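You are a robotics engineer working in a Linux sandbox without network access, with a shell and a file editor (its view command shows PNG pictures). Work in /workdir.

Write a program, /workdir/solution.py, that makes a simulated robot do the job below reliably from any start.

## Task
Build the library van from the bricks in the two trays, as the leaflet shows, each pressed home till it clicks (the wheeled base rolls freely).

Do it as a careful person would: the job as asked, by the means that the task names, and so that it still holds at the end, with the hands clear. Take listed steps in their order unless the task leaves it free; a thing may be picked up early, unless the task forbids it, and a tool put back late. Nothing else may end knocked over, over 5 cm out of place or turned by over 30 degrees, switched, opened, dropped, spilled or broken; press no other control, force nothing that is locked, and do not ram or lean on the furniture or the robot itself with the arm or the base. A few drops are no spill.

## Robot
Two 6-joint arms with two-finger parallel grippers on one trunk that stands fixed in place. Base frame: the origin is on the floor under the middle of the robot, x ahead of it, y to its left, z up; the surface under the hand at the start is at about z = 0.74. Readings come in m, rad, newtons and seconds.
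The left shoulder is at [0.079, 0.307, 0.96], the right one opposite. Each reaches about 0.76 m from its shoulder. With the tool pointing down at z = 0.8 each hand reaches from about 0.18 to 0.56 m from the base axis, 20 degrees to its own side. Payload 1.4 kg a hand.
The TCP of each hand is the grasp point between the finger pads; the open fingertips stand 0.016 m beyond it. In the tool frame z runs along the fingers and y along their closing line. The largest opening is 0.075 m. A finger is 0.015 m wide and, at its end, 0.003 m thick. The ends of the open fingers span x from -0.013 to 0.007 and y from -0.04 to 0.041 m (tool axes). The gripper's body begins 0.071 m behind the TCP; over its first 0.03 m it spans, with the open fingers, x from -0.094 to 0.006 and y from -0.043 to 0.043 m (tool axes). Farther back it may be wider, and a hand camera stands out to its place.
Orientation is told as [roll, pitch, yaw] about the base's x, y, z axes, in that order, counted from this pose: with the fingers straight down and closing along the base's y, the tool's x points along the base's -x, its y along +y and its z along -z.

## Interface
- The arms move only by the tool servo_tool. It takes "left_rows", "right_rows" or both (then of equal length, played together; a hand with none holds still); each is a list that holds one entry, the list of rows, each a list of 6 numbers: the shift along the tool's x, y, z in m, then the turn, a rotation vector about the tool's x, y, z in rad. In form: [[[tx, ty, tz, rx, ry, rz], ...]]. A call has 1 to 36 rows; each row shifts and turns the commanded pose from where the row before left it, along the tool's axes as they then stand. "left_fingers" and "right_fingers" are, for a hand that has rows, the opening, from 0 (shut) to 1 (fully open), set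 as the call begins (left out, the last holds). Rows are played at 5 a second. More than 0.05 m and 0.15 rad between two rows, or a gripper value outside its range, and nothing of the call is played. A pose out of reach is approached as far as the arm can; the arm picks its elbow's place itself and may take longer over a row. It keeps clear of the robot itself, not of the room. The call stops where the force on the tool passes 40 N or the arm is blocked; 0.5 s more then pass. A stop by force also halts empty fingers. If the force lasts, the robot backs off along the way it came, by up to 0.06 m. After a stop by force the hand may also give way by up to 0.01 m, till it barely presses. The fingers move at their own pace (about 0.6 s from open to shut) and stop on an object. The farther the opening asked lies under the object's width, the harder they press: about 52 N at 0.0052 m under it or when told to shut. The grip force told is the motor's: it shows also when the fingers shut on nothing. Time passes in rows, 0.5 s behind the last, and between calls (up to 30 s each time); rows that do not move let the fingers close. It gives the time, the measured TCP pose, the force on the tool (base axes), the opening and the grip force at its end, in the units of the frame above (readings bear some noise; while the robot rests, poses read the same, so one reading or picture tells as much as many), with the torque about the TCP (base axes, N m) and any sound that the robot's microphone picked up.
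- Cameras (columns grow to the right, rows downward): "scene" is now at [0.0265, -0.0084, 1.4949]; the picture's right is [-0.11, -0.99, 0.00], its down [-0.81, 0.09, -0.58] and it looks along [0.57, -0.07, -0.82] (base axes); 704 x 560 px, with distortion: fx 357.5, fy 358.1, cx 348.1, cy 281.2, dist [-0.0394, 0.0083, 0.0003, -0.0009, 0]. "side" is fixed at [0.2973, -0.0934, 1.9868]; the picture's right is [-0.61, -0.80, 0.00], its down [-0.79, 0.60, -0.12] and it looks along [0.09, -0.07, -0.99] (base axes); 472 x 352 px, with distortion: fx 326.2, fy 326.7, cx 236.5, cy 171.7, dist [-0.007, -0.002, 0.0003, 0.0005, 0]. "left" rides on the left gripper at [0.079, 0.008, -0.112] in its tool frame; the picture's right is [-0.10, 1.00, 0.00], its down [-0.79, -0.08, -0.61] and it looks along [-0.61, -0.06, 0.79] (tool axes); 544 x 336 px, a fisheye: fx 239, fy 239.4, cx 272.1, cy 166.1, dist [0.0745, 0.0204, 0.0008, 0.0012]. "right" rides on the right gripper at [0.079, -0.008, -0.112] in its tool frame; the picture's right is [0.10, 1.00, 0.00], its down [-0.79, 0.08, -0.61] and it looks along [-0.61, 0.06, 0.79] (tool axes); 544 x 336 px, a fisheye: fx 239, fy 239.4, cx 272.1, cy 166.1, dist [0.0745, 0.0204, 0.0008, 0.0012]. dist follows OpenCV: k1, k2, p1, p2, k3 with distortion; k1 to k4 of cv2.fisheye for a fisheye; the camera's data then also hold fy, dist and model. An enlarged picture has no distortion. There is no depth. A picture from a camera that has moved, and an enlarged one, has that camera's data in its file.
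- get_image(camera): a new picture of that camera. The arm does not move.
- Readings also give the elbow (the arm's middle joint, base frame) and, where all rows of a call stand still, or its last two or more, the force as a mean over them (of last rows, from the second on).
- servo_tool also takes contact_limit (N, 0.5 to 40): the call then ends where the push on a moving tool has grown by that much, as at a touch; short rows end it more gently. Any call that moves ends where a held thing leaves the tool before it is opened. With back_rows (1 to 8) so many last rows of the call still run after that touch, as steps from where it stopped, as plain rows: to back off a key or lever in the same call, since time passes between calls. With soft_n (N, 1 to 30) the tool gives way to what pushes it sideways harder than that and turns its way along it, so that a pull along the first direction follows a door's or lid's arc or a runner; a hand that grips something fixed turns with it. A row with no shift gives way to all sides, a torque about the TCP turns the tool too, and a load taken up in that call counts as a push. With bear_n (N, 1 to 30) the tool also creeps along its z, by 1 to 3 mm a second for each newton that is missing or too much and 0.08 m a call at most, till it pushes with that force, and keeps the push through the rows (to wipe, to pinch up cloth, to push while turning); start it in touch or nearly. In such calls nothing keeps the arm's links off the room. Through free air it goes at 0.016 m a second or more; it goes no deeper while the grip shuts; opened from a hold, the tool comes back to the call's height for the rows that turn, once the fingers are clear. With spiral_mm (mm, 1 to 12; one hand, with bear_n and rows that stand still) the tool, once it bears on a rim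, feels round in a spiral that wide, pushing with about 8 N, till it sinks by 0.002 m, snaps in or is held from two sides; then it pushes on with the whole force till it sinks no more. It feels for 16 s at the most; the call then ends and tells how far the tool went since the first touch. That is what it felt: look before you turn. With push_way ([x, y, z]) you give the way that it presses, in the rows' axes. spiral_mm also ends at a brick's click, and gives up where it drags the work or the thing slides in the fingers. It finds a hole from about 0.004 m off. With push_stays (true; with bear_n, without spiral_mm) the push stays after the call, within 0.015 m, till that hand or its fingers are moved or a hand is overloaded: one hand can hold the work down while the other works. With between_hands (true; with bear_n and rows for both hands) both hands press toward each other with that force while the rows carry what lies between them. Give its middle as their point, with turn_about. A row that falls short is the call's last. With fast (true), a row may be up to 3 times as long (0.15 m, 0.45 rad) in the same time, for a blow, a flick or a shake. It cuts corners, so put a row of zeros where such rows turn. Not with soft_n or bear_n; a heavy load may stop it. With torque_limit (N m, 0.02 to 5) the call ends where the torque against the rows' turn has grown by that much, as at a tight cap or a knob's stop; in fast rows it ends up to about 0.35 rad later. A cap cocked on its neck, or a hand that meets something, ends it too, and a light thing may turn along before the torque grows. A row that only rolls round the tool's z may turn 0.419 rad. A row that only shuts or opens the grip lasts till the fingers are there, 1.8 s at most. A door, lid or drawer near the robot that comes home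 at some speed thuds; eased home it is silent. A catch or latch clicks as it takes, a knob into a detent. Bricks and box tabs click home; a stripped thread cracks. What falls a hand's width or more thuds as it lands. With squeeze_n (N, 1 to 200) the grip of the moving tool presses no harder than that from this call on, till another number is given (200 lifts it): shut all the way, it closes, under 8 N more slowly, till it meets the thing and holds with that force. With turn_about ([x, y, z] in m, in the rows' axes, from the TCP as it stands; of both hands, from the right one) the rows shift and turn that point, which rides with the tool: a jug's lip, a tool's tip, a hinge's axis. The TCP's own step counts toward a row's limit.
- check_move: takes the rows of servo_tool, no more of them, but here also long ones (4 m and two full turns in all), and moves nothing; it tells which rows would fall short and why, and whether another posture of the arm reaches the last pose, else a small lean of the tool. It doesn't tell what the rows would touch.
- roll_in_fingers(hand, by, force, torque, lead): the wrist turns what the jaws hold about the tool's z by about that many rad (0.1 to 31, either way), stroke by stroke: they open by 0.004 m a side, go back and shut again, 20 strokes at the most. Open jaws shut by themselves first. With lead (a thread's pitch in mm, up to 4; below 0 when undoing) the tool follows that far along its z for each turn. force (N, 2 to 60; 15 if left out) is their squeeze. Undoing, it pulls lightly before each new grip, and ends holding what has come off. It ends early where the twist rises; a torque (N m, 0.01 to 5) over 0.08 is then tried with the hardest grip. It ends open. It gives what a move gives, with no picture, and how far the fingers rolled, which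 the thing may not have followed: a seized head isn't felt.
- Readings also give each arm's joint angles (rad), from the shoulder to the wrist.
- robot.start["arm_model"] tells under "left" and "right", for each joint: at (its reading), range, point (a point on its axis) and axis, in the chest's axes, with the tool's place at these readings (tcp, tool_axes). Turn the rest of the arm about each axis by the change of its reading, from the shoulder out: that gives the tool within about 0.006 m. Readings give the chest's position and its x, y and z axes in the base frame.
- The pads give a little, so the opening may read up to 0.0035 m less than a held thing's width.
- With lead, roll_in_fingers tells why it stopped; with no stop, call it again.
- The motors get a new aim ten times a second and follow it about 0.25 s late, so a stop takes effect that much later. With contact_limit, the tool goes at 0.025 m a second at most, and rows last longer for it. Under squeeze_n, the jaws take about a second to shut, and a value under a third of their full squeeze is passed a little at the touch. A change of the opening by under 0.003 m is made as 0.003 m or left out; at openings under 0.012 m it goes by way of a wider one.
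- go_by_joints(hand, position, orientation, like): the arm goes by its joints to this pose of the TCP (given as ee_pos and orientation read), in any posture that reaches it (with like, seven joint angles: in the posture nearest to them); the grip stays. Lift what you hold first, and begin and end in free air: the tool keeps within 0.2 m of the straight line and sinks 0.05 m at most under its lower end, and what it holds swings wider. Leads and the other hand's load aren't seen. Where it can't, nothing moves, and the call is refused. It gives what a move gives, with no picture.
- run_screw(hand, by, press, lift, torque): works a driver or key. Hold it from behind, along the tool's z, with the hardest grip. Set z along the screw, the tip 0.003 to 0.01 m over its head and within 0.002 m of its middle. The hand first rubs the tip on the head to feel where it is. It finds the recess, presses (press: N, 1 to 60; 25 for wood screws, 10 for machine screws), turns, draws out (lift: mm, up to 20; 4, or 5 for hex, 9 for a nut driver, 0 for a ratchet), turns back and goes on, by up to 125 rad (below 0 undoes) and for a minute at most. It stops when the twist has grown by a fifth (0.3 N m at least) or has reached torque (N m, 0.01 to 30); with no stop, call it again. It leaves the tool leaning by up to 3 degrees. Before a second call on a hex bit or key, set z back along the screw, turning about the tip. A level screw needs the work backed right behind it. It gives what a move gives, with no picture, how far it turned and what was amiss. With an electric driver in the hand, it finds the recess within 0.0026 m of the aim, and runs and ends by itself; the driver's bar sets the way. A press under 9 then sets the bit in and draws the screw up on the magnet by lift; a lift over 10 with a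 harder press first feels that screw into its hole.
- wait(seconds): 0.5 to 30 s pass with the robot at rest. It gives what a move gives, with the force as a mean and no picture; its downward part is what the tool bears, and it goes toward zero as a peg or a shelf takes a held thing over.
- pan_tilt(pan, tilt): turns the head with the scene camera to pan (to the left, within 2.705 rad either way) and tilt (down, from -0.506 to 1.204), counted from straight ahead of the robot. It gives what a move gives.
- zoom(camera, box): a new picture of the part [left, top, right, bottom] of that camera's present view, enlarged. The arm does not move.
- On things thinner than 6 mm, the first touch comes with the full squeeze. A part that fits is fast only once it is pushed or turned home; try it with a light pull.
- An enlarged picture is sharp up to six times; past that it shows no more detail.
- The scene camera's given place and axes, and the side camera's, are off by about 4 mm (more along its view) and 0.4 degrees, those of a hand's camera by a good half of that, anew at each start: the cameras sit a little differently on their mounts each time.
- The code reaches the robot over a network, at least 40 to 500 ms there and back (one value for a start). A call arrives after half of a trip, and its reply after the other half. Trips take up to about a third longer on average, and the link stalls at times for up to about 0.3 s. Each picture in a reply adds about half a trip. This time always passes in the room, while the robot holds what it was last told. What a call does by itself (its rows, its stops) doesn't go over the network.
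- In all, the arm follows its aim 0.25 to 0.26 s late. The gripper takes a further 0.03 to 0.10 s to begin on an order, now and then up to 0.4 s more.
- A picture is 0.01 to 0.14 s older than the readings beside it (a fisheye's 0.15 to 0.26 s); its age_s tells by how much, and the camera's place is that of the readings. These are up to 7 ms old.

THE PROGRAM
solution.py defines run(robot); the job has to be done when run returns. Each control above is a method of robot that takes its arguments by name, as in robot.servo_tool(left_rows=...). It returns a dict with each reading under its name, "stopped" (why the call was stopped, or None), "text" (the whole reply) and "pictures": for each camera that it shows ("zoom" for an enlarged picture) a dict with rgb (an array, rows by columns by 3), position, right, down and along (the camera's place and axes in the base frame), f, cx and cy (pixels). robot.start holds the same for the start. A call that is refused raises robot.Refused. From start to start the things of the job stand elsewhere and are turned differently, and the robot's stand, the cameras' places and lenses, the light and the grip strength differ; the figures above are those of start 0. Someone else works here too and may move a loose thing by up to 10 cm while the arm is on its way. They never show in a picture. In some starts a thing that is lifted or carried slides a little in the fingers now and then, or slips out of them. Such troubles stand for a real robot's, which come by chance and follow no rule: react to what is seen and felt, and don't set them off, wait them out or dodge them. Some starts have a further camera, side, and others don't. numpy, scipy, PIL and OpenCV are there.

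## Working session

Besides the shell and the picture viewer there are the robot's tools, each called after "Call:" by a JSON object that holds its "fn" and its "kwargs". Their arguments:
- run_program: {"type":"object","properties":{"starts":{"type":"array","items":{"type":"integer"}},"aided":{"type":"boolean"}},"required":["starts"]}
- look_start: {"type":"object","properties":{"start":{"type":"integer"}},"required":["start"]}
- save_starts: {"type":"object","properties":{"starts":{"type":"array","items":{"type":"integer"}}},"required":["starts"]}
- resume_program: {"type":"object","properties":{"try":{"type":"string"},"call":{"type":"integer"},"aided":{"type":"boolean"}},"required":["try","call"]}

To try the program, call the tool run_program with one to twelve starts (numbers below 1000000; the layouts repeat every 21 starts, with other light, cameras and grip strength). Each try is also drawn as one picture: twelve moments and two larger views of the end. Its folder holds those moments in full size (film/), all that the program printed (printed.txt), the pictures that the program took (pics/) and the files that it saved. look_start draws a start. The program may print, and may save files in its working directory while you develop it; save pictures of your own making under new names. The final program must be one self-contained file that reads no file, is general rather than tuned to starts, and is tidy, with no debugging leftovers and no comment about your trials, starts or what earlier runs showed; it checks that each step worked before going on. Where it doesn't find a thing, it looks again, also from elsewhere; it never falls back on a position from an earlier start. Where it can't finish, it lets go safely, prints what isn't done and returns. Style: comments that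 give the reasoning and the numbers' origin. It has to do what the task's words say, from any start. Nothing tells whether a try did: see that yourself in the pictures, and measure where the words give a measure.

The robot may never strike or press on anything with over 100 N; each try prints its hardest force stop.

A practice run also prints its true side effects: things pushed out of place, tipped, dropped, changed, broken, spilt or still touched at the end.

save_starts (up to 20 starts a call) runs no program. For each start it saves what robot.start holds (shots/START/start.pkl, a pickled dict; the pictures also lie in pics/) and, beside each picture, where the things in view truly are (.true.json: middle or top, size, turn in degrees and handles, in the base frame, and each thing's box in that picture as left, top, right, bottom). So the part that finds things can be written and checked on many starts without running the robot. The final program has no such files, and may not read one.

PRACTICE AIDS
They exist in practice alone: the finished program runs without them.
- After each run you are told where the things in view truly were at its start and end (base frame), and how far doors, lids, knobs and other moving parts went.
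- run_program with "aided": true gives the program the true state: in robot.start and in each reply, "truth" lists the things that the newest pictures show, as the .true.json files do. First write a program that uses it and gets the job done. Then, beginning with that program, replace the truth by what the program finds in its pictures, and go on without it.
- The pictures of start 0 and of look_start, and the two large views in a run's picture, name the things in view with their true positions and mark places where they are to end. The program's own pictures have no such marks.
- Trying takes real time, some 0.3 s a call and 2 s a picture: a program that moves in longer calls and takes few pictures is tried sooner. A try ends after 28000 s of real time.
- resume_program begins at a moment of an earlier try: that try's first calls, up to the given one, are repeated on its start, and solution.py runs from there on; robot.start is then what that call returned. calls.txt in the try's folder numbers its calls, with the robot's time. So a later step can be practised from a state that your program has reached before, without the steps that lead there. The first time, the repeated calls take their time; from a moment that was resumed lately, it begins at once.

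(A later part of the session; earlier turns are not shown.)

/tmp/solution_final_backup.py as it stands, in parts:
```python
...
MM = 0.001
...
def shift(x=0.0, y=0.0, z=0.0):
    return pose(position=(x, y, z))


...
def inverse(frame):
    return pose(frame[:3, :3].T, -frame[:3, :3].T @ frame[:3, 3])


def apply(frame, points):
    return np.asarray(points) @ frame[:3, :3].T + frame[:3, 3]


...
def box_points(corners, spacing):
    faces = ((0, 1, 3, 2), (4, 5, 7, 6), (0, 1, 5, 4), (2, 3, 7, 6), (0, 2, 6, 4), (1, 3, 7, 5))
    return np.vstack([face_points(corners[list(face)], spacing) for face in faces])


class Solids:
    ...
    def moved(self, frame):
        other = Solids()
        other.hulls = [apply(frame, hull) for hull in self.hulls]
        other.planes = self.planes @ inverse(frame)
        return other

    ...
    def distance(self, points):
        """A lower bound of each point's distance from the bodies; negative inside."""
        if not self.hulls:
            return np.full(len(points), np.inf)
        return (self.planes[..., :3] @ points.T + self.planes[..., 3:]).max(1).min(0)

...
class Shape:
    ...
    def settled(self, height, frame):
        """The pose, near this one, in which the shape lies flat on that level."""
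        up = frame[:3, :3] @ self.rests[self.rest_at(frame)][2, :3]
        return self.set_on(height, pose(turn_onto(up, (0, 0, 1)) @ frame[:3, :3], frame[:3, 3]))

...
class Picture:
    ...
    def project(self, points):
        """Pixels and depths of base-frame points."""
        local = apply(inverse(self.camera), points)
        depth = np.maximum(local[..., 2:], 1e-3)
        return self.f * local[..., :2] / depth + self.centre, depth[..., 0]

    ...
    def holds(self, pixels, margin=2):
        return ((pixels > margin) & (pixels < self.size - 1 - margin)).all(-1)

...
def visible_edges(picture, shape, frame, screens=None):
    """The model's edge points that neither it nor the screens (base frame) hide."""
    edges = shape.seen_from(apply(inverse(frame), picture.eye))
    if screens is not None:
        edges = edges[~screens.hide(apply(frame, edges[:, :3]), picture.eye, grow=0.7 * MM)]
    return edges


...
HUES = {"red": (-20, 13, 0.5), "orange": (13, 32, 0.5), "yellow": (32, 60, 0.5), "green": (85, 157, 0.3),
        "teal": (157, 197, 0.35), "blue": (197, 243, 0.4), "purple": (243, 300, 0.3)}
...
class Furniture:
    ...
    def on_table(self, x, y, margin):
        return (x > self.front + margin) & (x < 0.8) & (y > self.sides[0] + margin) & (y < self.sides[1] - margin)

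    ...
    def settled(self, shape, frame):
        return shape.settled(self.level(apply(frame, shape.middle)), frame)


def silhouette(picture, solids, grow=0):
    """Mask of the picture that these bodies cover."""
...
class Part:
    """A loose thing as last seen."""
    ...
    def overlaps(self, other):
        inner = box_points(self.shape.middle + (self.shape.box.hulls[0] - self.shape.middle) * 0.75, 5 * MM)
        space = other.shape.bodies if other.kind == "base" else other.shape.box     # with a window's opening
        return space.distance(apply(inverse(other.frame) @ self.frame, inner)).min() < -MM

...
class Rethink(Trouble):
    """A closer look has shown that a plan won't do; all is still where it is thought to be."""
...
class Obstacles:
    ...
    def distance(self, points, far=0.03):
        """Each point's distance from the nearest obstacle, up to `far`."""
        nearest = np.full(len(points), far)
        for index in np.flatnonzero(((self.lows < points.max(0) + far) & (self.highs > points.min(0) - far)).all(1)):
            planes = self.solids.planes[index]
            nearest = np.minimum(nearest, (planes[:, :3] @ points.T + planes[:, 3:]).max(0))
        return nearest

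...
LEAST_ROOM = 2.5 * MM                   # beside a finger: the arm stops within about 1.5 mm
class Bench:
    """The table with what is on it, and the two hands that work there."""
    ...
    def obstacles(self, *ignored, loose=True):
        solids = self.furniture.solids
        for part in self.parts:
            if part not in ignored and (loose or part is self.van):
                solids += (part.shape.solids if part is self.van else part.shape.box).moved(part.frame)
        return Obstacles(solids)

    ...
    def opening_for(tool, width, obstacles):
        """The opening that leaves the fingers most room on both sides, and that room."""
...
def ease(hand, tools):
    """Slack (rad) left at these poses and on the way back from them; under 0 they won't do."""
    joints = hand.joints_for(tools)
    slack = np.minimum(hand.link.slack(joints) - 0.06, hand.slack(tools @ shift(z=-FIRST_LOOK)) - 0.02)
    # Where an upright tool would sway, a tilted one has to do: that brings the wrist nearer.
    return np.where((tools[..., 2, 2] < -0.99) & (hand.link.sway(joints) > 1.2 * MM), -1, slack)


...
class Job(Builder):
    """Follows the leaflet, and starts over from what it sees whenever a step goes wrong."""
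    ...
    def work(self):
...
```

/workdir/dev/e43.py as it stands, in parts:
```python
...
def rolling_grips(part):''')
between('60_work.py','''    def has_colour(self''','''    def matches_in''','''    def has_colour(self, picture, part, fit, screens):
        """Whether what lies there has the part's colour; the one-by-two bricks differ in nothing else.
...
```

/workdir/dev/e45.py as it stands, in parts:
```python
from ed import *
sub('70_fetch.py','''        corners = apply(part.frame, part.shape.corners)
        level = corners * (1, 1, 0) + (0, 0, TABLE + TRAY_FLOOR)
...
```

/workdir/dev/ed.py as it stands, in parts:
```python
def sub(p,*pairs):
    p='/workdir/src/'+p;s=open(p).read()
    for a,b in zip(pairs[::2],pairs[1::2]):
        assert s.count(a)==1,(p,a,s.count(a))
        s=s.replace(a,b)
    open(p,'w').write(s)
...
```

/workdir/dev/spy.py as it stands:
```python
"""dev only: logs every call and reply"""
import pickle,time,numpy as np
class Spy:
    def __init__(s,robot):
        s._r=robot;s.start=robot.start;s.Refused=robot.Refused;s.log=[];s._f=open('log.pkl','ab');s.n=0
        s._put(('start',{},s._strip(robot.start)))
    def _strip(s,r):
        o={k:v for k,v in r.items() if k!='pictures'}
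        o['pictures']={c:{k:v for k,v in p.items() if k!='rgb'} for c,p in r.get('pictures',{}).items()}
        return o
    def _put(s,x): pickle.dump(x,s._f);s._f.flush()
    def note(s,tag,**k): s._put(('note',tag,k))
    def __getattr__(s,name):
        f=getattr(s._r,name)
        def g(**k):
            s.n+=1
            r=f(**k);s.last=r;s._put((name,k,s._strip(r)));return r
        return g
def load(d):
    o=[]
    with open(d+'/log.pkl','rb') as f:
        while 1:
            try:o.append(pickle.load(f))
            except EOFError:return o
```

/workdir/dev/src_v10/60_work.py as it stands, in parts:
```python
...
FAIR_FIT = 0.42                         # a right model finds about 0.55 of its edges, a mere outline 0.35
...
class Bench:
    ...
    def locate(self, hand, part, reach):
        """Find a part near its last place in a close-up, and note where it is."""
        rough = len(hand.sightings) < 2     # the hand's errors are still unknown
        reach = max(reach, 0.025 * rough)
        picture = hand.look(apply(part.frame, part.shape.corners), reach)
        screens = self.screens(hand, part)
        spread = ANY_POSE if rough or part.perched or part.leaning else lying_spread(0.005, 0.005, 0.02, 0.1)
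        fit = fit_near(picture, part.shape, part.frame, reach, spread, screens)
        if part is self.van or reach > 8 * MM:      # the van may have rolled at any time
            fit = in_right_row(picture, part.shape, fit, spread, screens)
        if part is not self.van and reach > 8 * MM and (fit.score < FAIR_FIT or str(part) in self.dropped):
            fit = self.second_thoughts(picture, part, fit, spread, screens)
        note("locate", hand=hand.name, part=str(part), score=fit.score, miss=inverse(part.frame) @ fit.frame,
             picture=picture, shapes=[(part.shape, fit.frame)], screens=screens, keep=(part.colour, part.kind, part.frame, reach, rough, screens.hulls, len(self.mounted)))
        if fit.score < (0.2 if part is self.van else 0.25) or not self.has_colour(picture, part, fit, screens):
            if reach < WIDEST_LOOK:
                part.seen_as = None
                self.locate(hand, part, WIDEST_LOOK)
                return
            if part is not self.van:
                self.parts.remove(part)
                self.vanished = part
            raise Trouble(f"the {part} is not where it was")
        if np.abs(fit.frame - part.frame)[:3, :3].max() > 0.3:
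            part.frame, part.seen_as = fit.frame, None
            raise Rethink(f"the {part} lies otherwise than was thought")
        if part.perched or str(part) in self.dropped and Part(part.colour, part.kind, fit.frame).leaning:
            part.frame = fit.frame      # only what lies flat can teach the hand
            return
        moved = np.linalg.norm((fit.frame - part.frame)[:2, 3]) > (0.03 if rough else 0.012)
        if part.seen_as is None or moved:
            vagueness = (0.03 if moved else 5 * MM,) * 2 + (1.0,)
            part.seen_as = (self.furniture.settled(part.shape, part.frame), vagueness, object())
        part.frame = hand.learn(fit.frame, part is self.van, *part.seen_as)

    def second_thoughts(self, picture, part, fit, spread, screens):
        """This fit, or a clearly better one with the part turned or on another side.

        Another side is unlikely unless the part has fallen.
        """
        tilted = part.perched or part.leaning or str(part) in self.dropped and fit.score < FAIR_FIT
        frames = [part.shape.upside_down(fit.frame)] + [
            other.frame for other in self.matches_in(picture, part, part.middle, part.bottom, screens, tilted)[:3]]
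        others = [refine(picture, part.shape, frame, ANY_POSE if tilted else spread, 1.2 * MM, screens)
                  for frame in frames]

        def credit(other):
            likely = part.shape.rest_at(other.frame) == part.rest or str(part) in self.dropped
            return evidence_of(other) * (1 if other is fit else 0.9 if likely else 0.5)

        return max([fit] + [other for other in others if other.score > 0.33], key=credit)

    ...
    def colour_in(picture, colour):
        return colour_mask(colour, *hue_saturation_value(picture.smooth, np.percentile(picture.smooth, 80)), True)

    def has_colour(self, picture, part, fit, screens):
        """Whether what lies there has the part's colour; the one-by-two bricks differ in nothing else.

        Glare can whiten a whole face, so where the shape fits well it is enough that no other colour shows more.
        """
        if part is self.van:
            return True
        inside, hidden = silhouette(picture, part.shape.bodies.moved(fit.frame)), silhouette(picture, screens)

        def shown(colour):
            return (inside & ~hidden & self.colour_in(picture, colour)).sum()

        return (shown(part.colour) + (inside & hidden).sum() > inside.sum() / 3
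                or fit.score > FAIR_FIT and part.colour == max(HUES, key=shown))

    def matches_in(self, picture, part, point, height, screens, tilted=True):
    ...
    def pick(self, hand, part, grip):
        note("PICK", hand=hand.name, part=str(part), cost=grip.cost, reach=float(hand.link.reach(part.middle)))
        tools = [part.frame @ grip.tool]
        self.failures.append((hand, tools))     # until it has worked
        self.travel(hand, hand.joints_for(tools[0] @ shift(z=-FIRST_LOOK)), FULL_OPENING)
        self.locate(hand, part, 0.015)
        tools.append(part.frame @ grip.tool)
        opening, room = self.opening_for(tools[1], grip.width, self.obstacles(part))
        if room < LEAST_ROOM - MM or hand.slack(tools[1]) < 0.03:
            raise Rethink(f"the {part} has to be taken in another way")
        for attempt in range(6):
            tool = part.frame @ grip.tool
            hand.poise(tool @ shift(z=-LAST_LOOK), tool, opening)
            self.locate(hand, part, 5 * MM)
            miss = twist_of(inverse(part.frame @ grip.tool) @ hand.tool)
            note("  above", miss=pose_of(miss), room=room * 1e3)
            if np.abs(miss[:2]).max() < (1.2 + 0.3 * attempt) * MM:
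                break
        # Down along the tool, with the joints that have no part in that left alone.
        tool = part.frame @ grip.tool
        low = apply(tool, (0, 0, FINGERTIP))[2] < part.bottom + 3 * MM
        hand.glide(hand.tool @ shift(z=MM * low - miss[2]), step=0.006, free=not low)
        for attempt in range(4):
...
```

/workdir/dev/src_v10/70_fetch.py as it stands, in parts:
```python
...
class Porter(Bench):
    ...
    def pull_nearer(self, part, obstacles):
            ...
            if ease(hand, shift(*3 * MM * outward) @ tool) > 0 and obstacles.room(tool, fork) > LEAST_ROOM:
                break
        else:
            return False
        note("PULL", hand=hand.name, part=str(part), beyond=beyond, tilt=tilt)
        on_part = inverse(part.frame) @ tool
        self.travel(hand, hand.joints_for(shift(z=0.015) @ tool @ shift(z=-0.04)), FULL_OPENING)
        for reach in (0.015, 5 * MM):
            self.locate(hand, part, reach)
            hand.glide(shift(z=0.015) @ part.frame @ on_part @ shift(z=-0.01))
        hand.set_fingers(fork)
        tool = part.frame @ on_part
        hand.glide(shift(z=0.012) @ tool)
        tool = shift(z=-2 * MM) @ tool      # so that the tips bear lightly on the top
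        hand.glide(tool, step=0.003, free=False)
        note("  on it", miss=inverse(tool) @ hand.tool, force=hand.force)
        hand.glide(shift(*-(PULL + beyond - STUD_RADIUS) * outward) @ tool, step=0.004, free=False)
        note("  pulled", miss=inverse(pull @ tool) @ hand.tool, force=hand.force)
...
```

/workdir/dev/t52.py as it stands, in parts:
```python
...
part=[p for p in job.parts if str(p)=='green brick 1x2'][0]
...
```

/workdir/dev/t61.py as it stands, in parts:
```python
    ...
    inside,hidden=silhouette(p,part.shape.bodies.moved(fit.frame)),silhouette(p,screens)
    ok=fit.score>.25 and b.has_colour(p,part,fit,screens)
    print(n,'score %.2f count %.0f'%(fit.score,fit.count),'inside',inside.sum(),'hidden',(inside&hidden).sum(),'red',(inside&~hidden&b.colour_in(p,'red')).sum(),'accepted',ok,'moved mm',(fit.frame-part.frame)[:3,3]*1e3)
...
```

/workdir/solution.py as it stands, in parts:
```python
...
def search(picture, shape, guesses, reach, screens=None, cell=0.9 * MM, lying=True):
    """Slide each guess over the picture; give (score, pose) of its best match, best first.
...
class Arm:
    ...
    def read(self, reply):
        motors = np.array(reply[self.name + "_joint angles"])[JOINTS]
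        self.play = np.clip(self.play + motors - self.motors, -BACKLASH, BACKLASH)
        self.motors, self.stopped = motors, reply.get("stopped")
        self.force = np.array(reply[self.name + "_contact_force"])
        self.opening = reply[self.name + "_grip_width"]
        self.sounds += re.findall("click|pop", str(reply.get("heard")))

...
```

View /tmp/m.png

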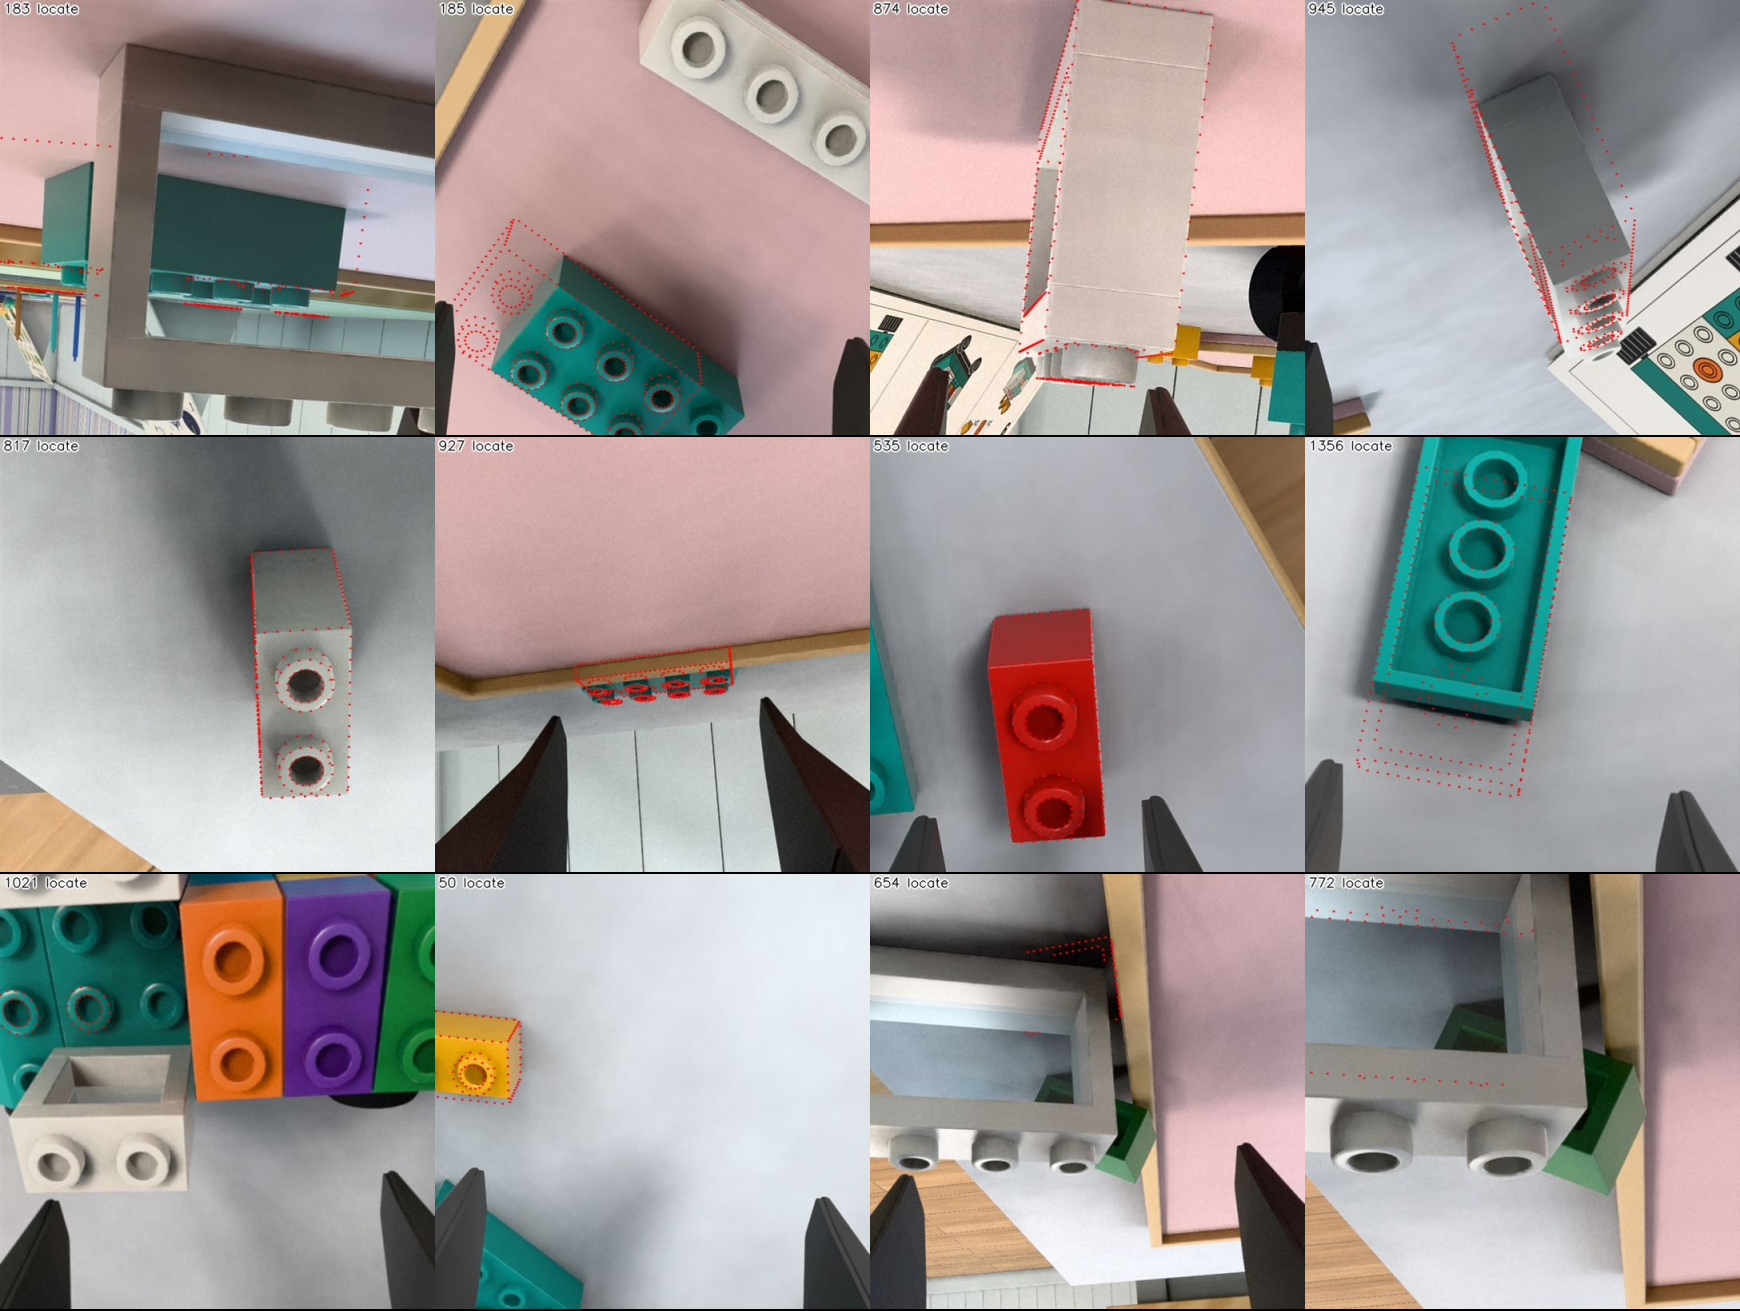

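```bash
cd /workdir && diff -r src dev/src_v10 && echo same; python - <<'E'
import pickle,numpy as np
rows=pickle.load(open('/tmp/loc.pkl','rb'))
for reach in (.005,.015):
    v=[np.hypot(r[7],r[8]) for r in rows if r[3]>.25 and abs(r[4]-reach)<1e-6]
    print(reach,len(v),np.percentile(v,[50,90,99,99.5,99.9,100]))
E
cd dev && cat > e46.py <<'E'
from ed import *
sub('60_work.py',
'''        reach = max(reach, 0.025 * rough)
''','''        reach, leeway = max(reach, 0.025 * rough), 0.03 if rough else 0.012
''',
'''        if fit.score < (0.2 if part is self.van else 0.25) or not self.has_colour(picture, part, fit, screens):
''','''        if not self.believable(picture, part, fit, screens, leeway):
''',
'''[:2, 3]) > (0.03 if rough else 0.012)
''','''[:2, 3]) > leeway
''',
'''    def second_thoughts(self, picture''','''    def confirm(self, hand, part, reach):
        """Locate a part that the hand is bound for. The room on the way was only checked for its old place."""
        before = part.middle
        self.locate(hand, part, reach)
        if np.linalg.norm(part.middle - before) > 1.4 * reach:
            raise Rethink(f"the {part} lies elsewhere than was thought")

    def believable(self, picture, part, fit, screens, leeway):
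        """Whether a fit shows the part.

        When a part has been taken away, its model catches on the van's studs or on a finger's
        edges. So beyond the leeway from its old place it has to fit well and lie in plain view.
        """
        if part is self.van:
            return fit.score > 0.2
        found = Part(part.colour, part.kind, fit.frame)
        if np.linalg.norm(found.middle - part.middle) > leeway:
            seen, facing = (visible_edges(picture, part.shape, fit.frame, solids) for solids in (screens, None))
            in_view = picture.holds(picture.project(apply(fit.frame, seen[:, :3]))[0]).sum() / len(facing)
            if fit.score < FAIR_FIT or in_view < 0.6 or found.overlaps(self.van):
                return False
        return fit.score > 0.25 and self.has_colour(picture, part, fit, screens)

    def second_thoughts(self, picture''',
'''        if part is self.van:
            return True
        inside, hidden = silhouette(picture, part.shape.bodies.moved(fit.frame)), silhouette(picture, screens)

        def shown(colour):
            return (inside & ~hidden & self.colour_in(picture, colour)).sum()

        return (shown(part.colour) + (inside & hidden).sum() > inside.sum() / 3
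                or fit.score > FAIR_FIT and part.colour == max(HUES, key=shown))
''','''        inside = silhouette(picture, part.shape.bodies.moved(fit.frame))
        clear = inside & ~silhouette(picture, screens)      # the rest may be hidden, or lie before a screen

        def shown(colour, where=clear):
            return (where & self.colour_in(picture, colour)).sum()

        return shown(part.colour, inside) > inside.sum() / 20 and (
            shown(part.colour) + (inside & ~clear).sum() > inside.sum() / 3
            or fit.score > FAIR_FIT and part.colour == max(HUES, key=shown))
''',
'''        self.locate(hand, part, 0.015)
        tools.append''','''        self.confirm(hand, part, 0.015)
        tools.append''',
'''            self.locate(hand, part, 5 * MM)
''','''            self.confirm(hand, part, 5 * MM)
''')
sub('70_fetch.py',
'''            self.locate(hand, part, reach)
''','''            self.confirm(hand, part, reach)
''',
'''        self.locate(hand, part, 0.015)
''','''        self.confirm(hand, part, 0.015)
''')
E
python e46.py && cd .. && grep -n "has_colour\|class Rethink" -A1 src/*.py | head -30; cat dev/gox.py; grep -n "locate.*green brick" runs/049_start143/notes.txt | head -8 | cut -c1-120;  ls runs/049_start143/pics | head -5; ls runs/049_start143/pics | wc -l; cat dev/t52.py | head -40
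```

```text
same
0.005 3443 [ 0.96932631  2.53449976  4.76214552  5.38781993  6.68860642 14.70642877]
0.015 1540 [ 3.10814995  6.44479368 13.91213857 17.23689884 42.52338587 46.28534646]
src/40_arm.py:30:class Rethink(Trouble):
src/40_arm.py-31-    """A closer look has shown that a plan won't do; all is still where it is thought to be."""
--
src/60_work.py:151:        return fit.score > 0.25 and self.has_colour(picture, part, fit, screens)
src/60_work.py-152-
--
src/60_work.py:174:    def has_colour(self, picture, part, fit, screens):
src/60_work.py-175-        """Whether what lies there has the part's colour; the one-by-two bricks differ in nothing else.
--
src/90_run.py:98:                scores.append(fit.score * self.has_colour(picture, part, fit, fingers))
src/90_run.py-99-            return min(scores)
import sys
# usage: gox.py module try call
m,t,c=sys.argv[1:4]
open('/workdir/solution.py','w').write(f'''import os;os.environ["OMP_NUM_THREADS"]=os.environ["OPENBLAS_NUM_THREADS"]="1"
import sys; sys.path.insert(0,'/workdir/dev')
from lib import *
from spy import Spy
import {m}
def run(robot):
    cv2.setNumThreads(1)
    robot=Spy(robot);SPY[0]=robot
    {m}.go(restore(robot,'/workdir/runs/{t}/ck/{int(c):04d}.pkl',{t.split('start')[1]}))
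''')
6:623 locate hand=right part=green brick 1x2 score=0.546 miss=[2.0 -6.6 -4.1 16.8 -2.6 -150.3]
11:625 locate hand=right part=green brick 1x2 score=0.738 miss=[3.0 -5.6 1.8 1.1 -0.2 1.3]
12:626 locate hand=right part=green brick 1x2 score=0.732 miss=[2.9 -5.8 1.8 1.0 -0.2 0.7]
91:718 locate hand=right part=green brick 1x2 score=0.615 miss=[-4.3 4.5 -1.0 -0.7 -0.2 28.7]
110:734 locate hand=right part=green brick 1x2 score=0.728 miss=[2.0 -4.2 0.4 -0.2 0.2 -0.8]
115:736 locate hand=right part=green brick 1x2 score=0.657 miss=[0.9 0.4 0.7 0.1 -0.2 0.3]
116:738 locate hand=right part=green brick 1x2 score=0.588 miss=[-0.2 1.2 -0.2 0.1 0.2 -0.3]
125:753 locate hand=right part=green brick 1x2 score=0.585 miss=[-1.7 -6.0 19.8 -172.1 43.6 -16.7]
1001_zoom.json
1001_zoom.png
1003_zoom.json
1003_zoom.png
1005_zoom.json
590
from t40 import *
import time,os
os.chdir('/tmp')
job=job_at('048_start143',836,143)
part=[p for p in job.parts if str(p)=='green brick 1x2'][0]
obs=job.obstacles(part); print([round(w[0],1) for w in job.some_ways(part,obs)])
t=time.time()
try: print(job.nudge(part,obs))
except AttributeError as e: print(e)
print(time.time()-t); os.system('tail -2 notes.txt')
print(job.furniture.front,part.middle)
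corners = apply(part.frame, part.shape.corners);level = corners * (1, 1, 0) + (0, 0, TABLE + TRAY_FLOOR)
for h in range(0,360,30):
    way = spin(z=h * DEG)[:3, 0]
    print(h,[round(1e3*obs.distance(level + s * NUDGE * way).min(),1).item() for s in (0,0.3, 0.6, 1)])
```

```bash
cd /workdir && python - <<'E'
import re,glob
for f in sorted(glob.glob('runs/03[1-6]_*/notes.txt')+glob.glob('runs/043_*/notes.txt')):
    L=open(f).read().split('\n')
    for i,l in enumerate(L):
        m=re.search(r'locate .*black base score=(\S+) miss=\[(\S+) (\S+) (\S+) \S+ \S+ (\S+)\]',l)
        if m and (abs(float(m[2]))>22 or abs(float(m[3]))>14):
            print(f.split('/')[1],l[:100].replace('locate hand=','').replace('part=black base',''),'| prev:',L[i-1][:40])
E
cat runs/043_start129/solution.py; cat dev/x6.py | head -40
```

```text
032_start101 2144 right  score=0.452 miss=[54.6 0.3 -0.8 -0.0 0.3 0.2] | prev: 2142 travel hand=right route=1 room=2.85
032_start101 2390 right  score=0.434 miss=[-37.5 -0.4 -0.7 -0.0 -0.1 -2.1] | prev: 2388 travel hand=right route=1 room=2.95
032_start103 1052 right  score=0.396 miss=[30.9 -1.5 -0.3 -0.4 -0.1 3.4] | prev: 1050 travel hand=right route=3 room=20.3
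032_start103 1158 right  score=0.0815 miss=[-20.6 18.6 39.9 -0.5 -1.1 -1.0] | prev: 1157 locate hand=right part=black base s
import os;os.environ["OMP_NUM_THREADS"]=os.environ["OPENBLAS_NUM_THREADS"]="1"
import sys; sys.path.insert(0,'/workdir/dev')
from lib import *
from spy import Spy
import x5
def run(robot):
    cv2.setNumThreads(1)
    robot=Spy(robot);SPY[0]=robot
    x5.go(robot,0.12)
# dev only: the first press ends the sinking, as it did when the plate got stuck half way
from lib import *
import lib
def go(job):
    presses=Hand.presses; first=[True]
    def once(self,point,forces):
        if self.held and first[0]: first[0]=False; forces=forces[:1]
        return presses(self,point,forces)
    Hand.presses=once
    STOP_AFTER[0]=len(job.mounted)+1
    try: job.work()
    except Enough: pass
```

```bash
cd /workdir && cat > dev/x7.py <<'E'
# dev only: falsifies the program's own belief of where a part is, to test how it copes with a part that is gone
from lib import *
import lib
def go(robot,p):
    if abs(robot.start['pictures']['left']['position'][0]-0.2242)<2e-4 and abs(robot.start['pictures']['left']['position'][1]-0.3979)<2e-4: p=0
    job=Job(robot); rng=np.random.default_rng(int(robot.start['pictures']['left']['position'][0]*1e4))
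    pick,locate,skip,done=Bench.pick,Bench.locate,[False],collections.Counter()
    def fake_pick(self,hand,part,grip):
        if part is not self.van and done[str(part)]<2 and not part.perched and not part.leaning and rng.random()<p:
            obs=self.obstacles(part)
            for _ in range(60):
                d,a=rng.uniform(.02,.1),rng.uniform(0,6.283)
                frame=self.furniture.settled(part.shape,shift(d*np.cos(a),d*np.sin(a))@part.frame); tool=frame@grip.tool
                if (ease(hand,tool)>0 and self.furniture.on_table(*frame[:2,3],.03) and obs.distance(apply(frame,box_points(part.shape.box.hulls[0],5*MM))+(0,0,2*MM)).min()>MM
                        and self.opening_for(tool,grip.width,obs)[1]>LEAST_ROOM):
                    skip[0]=rng.random()<.6; done[str(part)]+=1
                    note('FAKE',part=str(part),true=inverse(frame)@part.frame,late=skip[0])
                    part.frame,part.seen_as=frame,None
                    break
        pick(self,hand,part,grip)
    def fake_locate(self,hand,part,reach):
        if skip[0]: skip[0]=False
        else: locate(self,hand,part,reach)
    Bench.pick,Bench.locate=fake_pick,fake_locate
    try: job.work()
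    except Enough: pass
E
cat > solution.py <<'E'
import os;os.environ["OMP_NUM_THREADS"]=os.environ["OPENBLAS_NUM_THREADS"]="1"
import sys; sys.path.insert(0,'/workdir/dev')
from lib import *
from spy import Spy
import x7
def run(robot):
    cv2.setNumThreads(1)
    robot=Spy(robot);SPY[0]=robot
    x7.go(robot,0.35)
E
sed -i 's/ok=fit.score>.25 and b.has_colour(p,part,fit,screens)/ok=b.believable(p,part,fit,screens,.012)/' dev/t61.py && python dev/t61.py; cd dev && python -c "import x7"
```

```text
371 score 0.01 count 139 inside 47094 hidden 0 red 0 accepted False moved mm [ 6.354  0.401 -4.882]
372 score 0.29 count 23 inside 18755 hidden 16204 red 0 accepted False moved mm [-42.716  -8.565  35.549]
374 score 0.01 count 51 inside 12117 hidden 0 red 0 accepted False moved mm [-1.775 -1.449 -4.067]
375 score 0.05 count 138 inside 11058 hidden 0 red 0 accepted False moved mm [-29.725 -18.936  -2.635]
377 score 0.00 count 0 inside 0 hidden 0 red 0 accepted False moved mm [0. 0. 0.]
```

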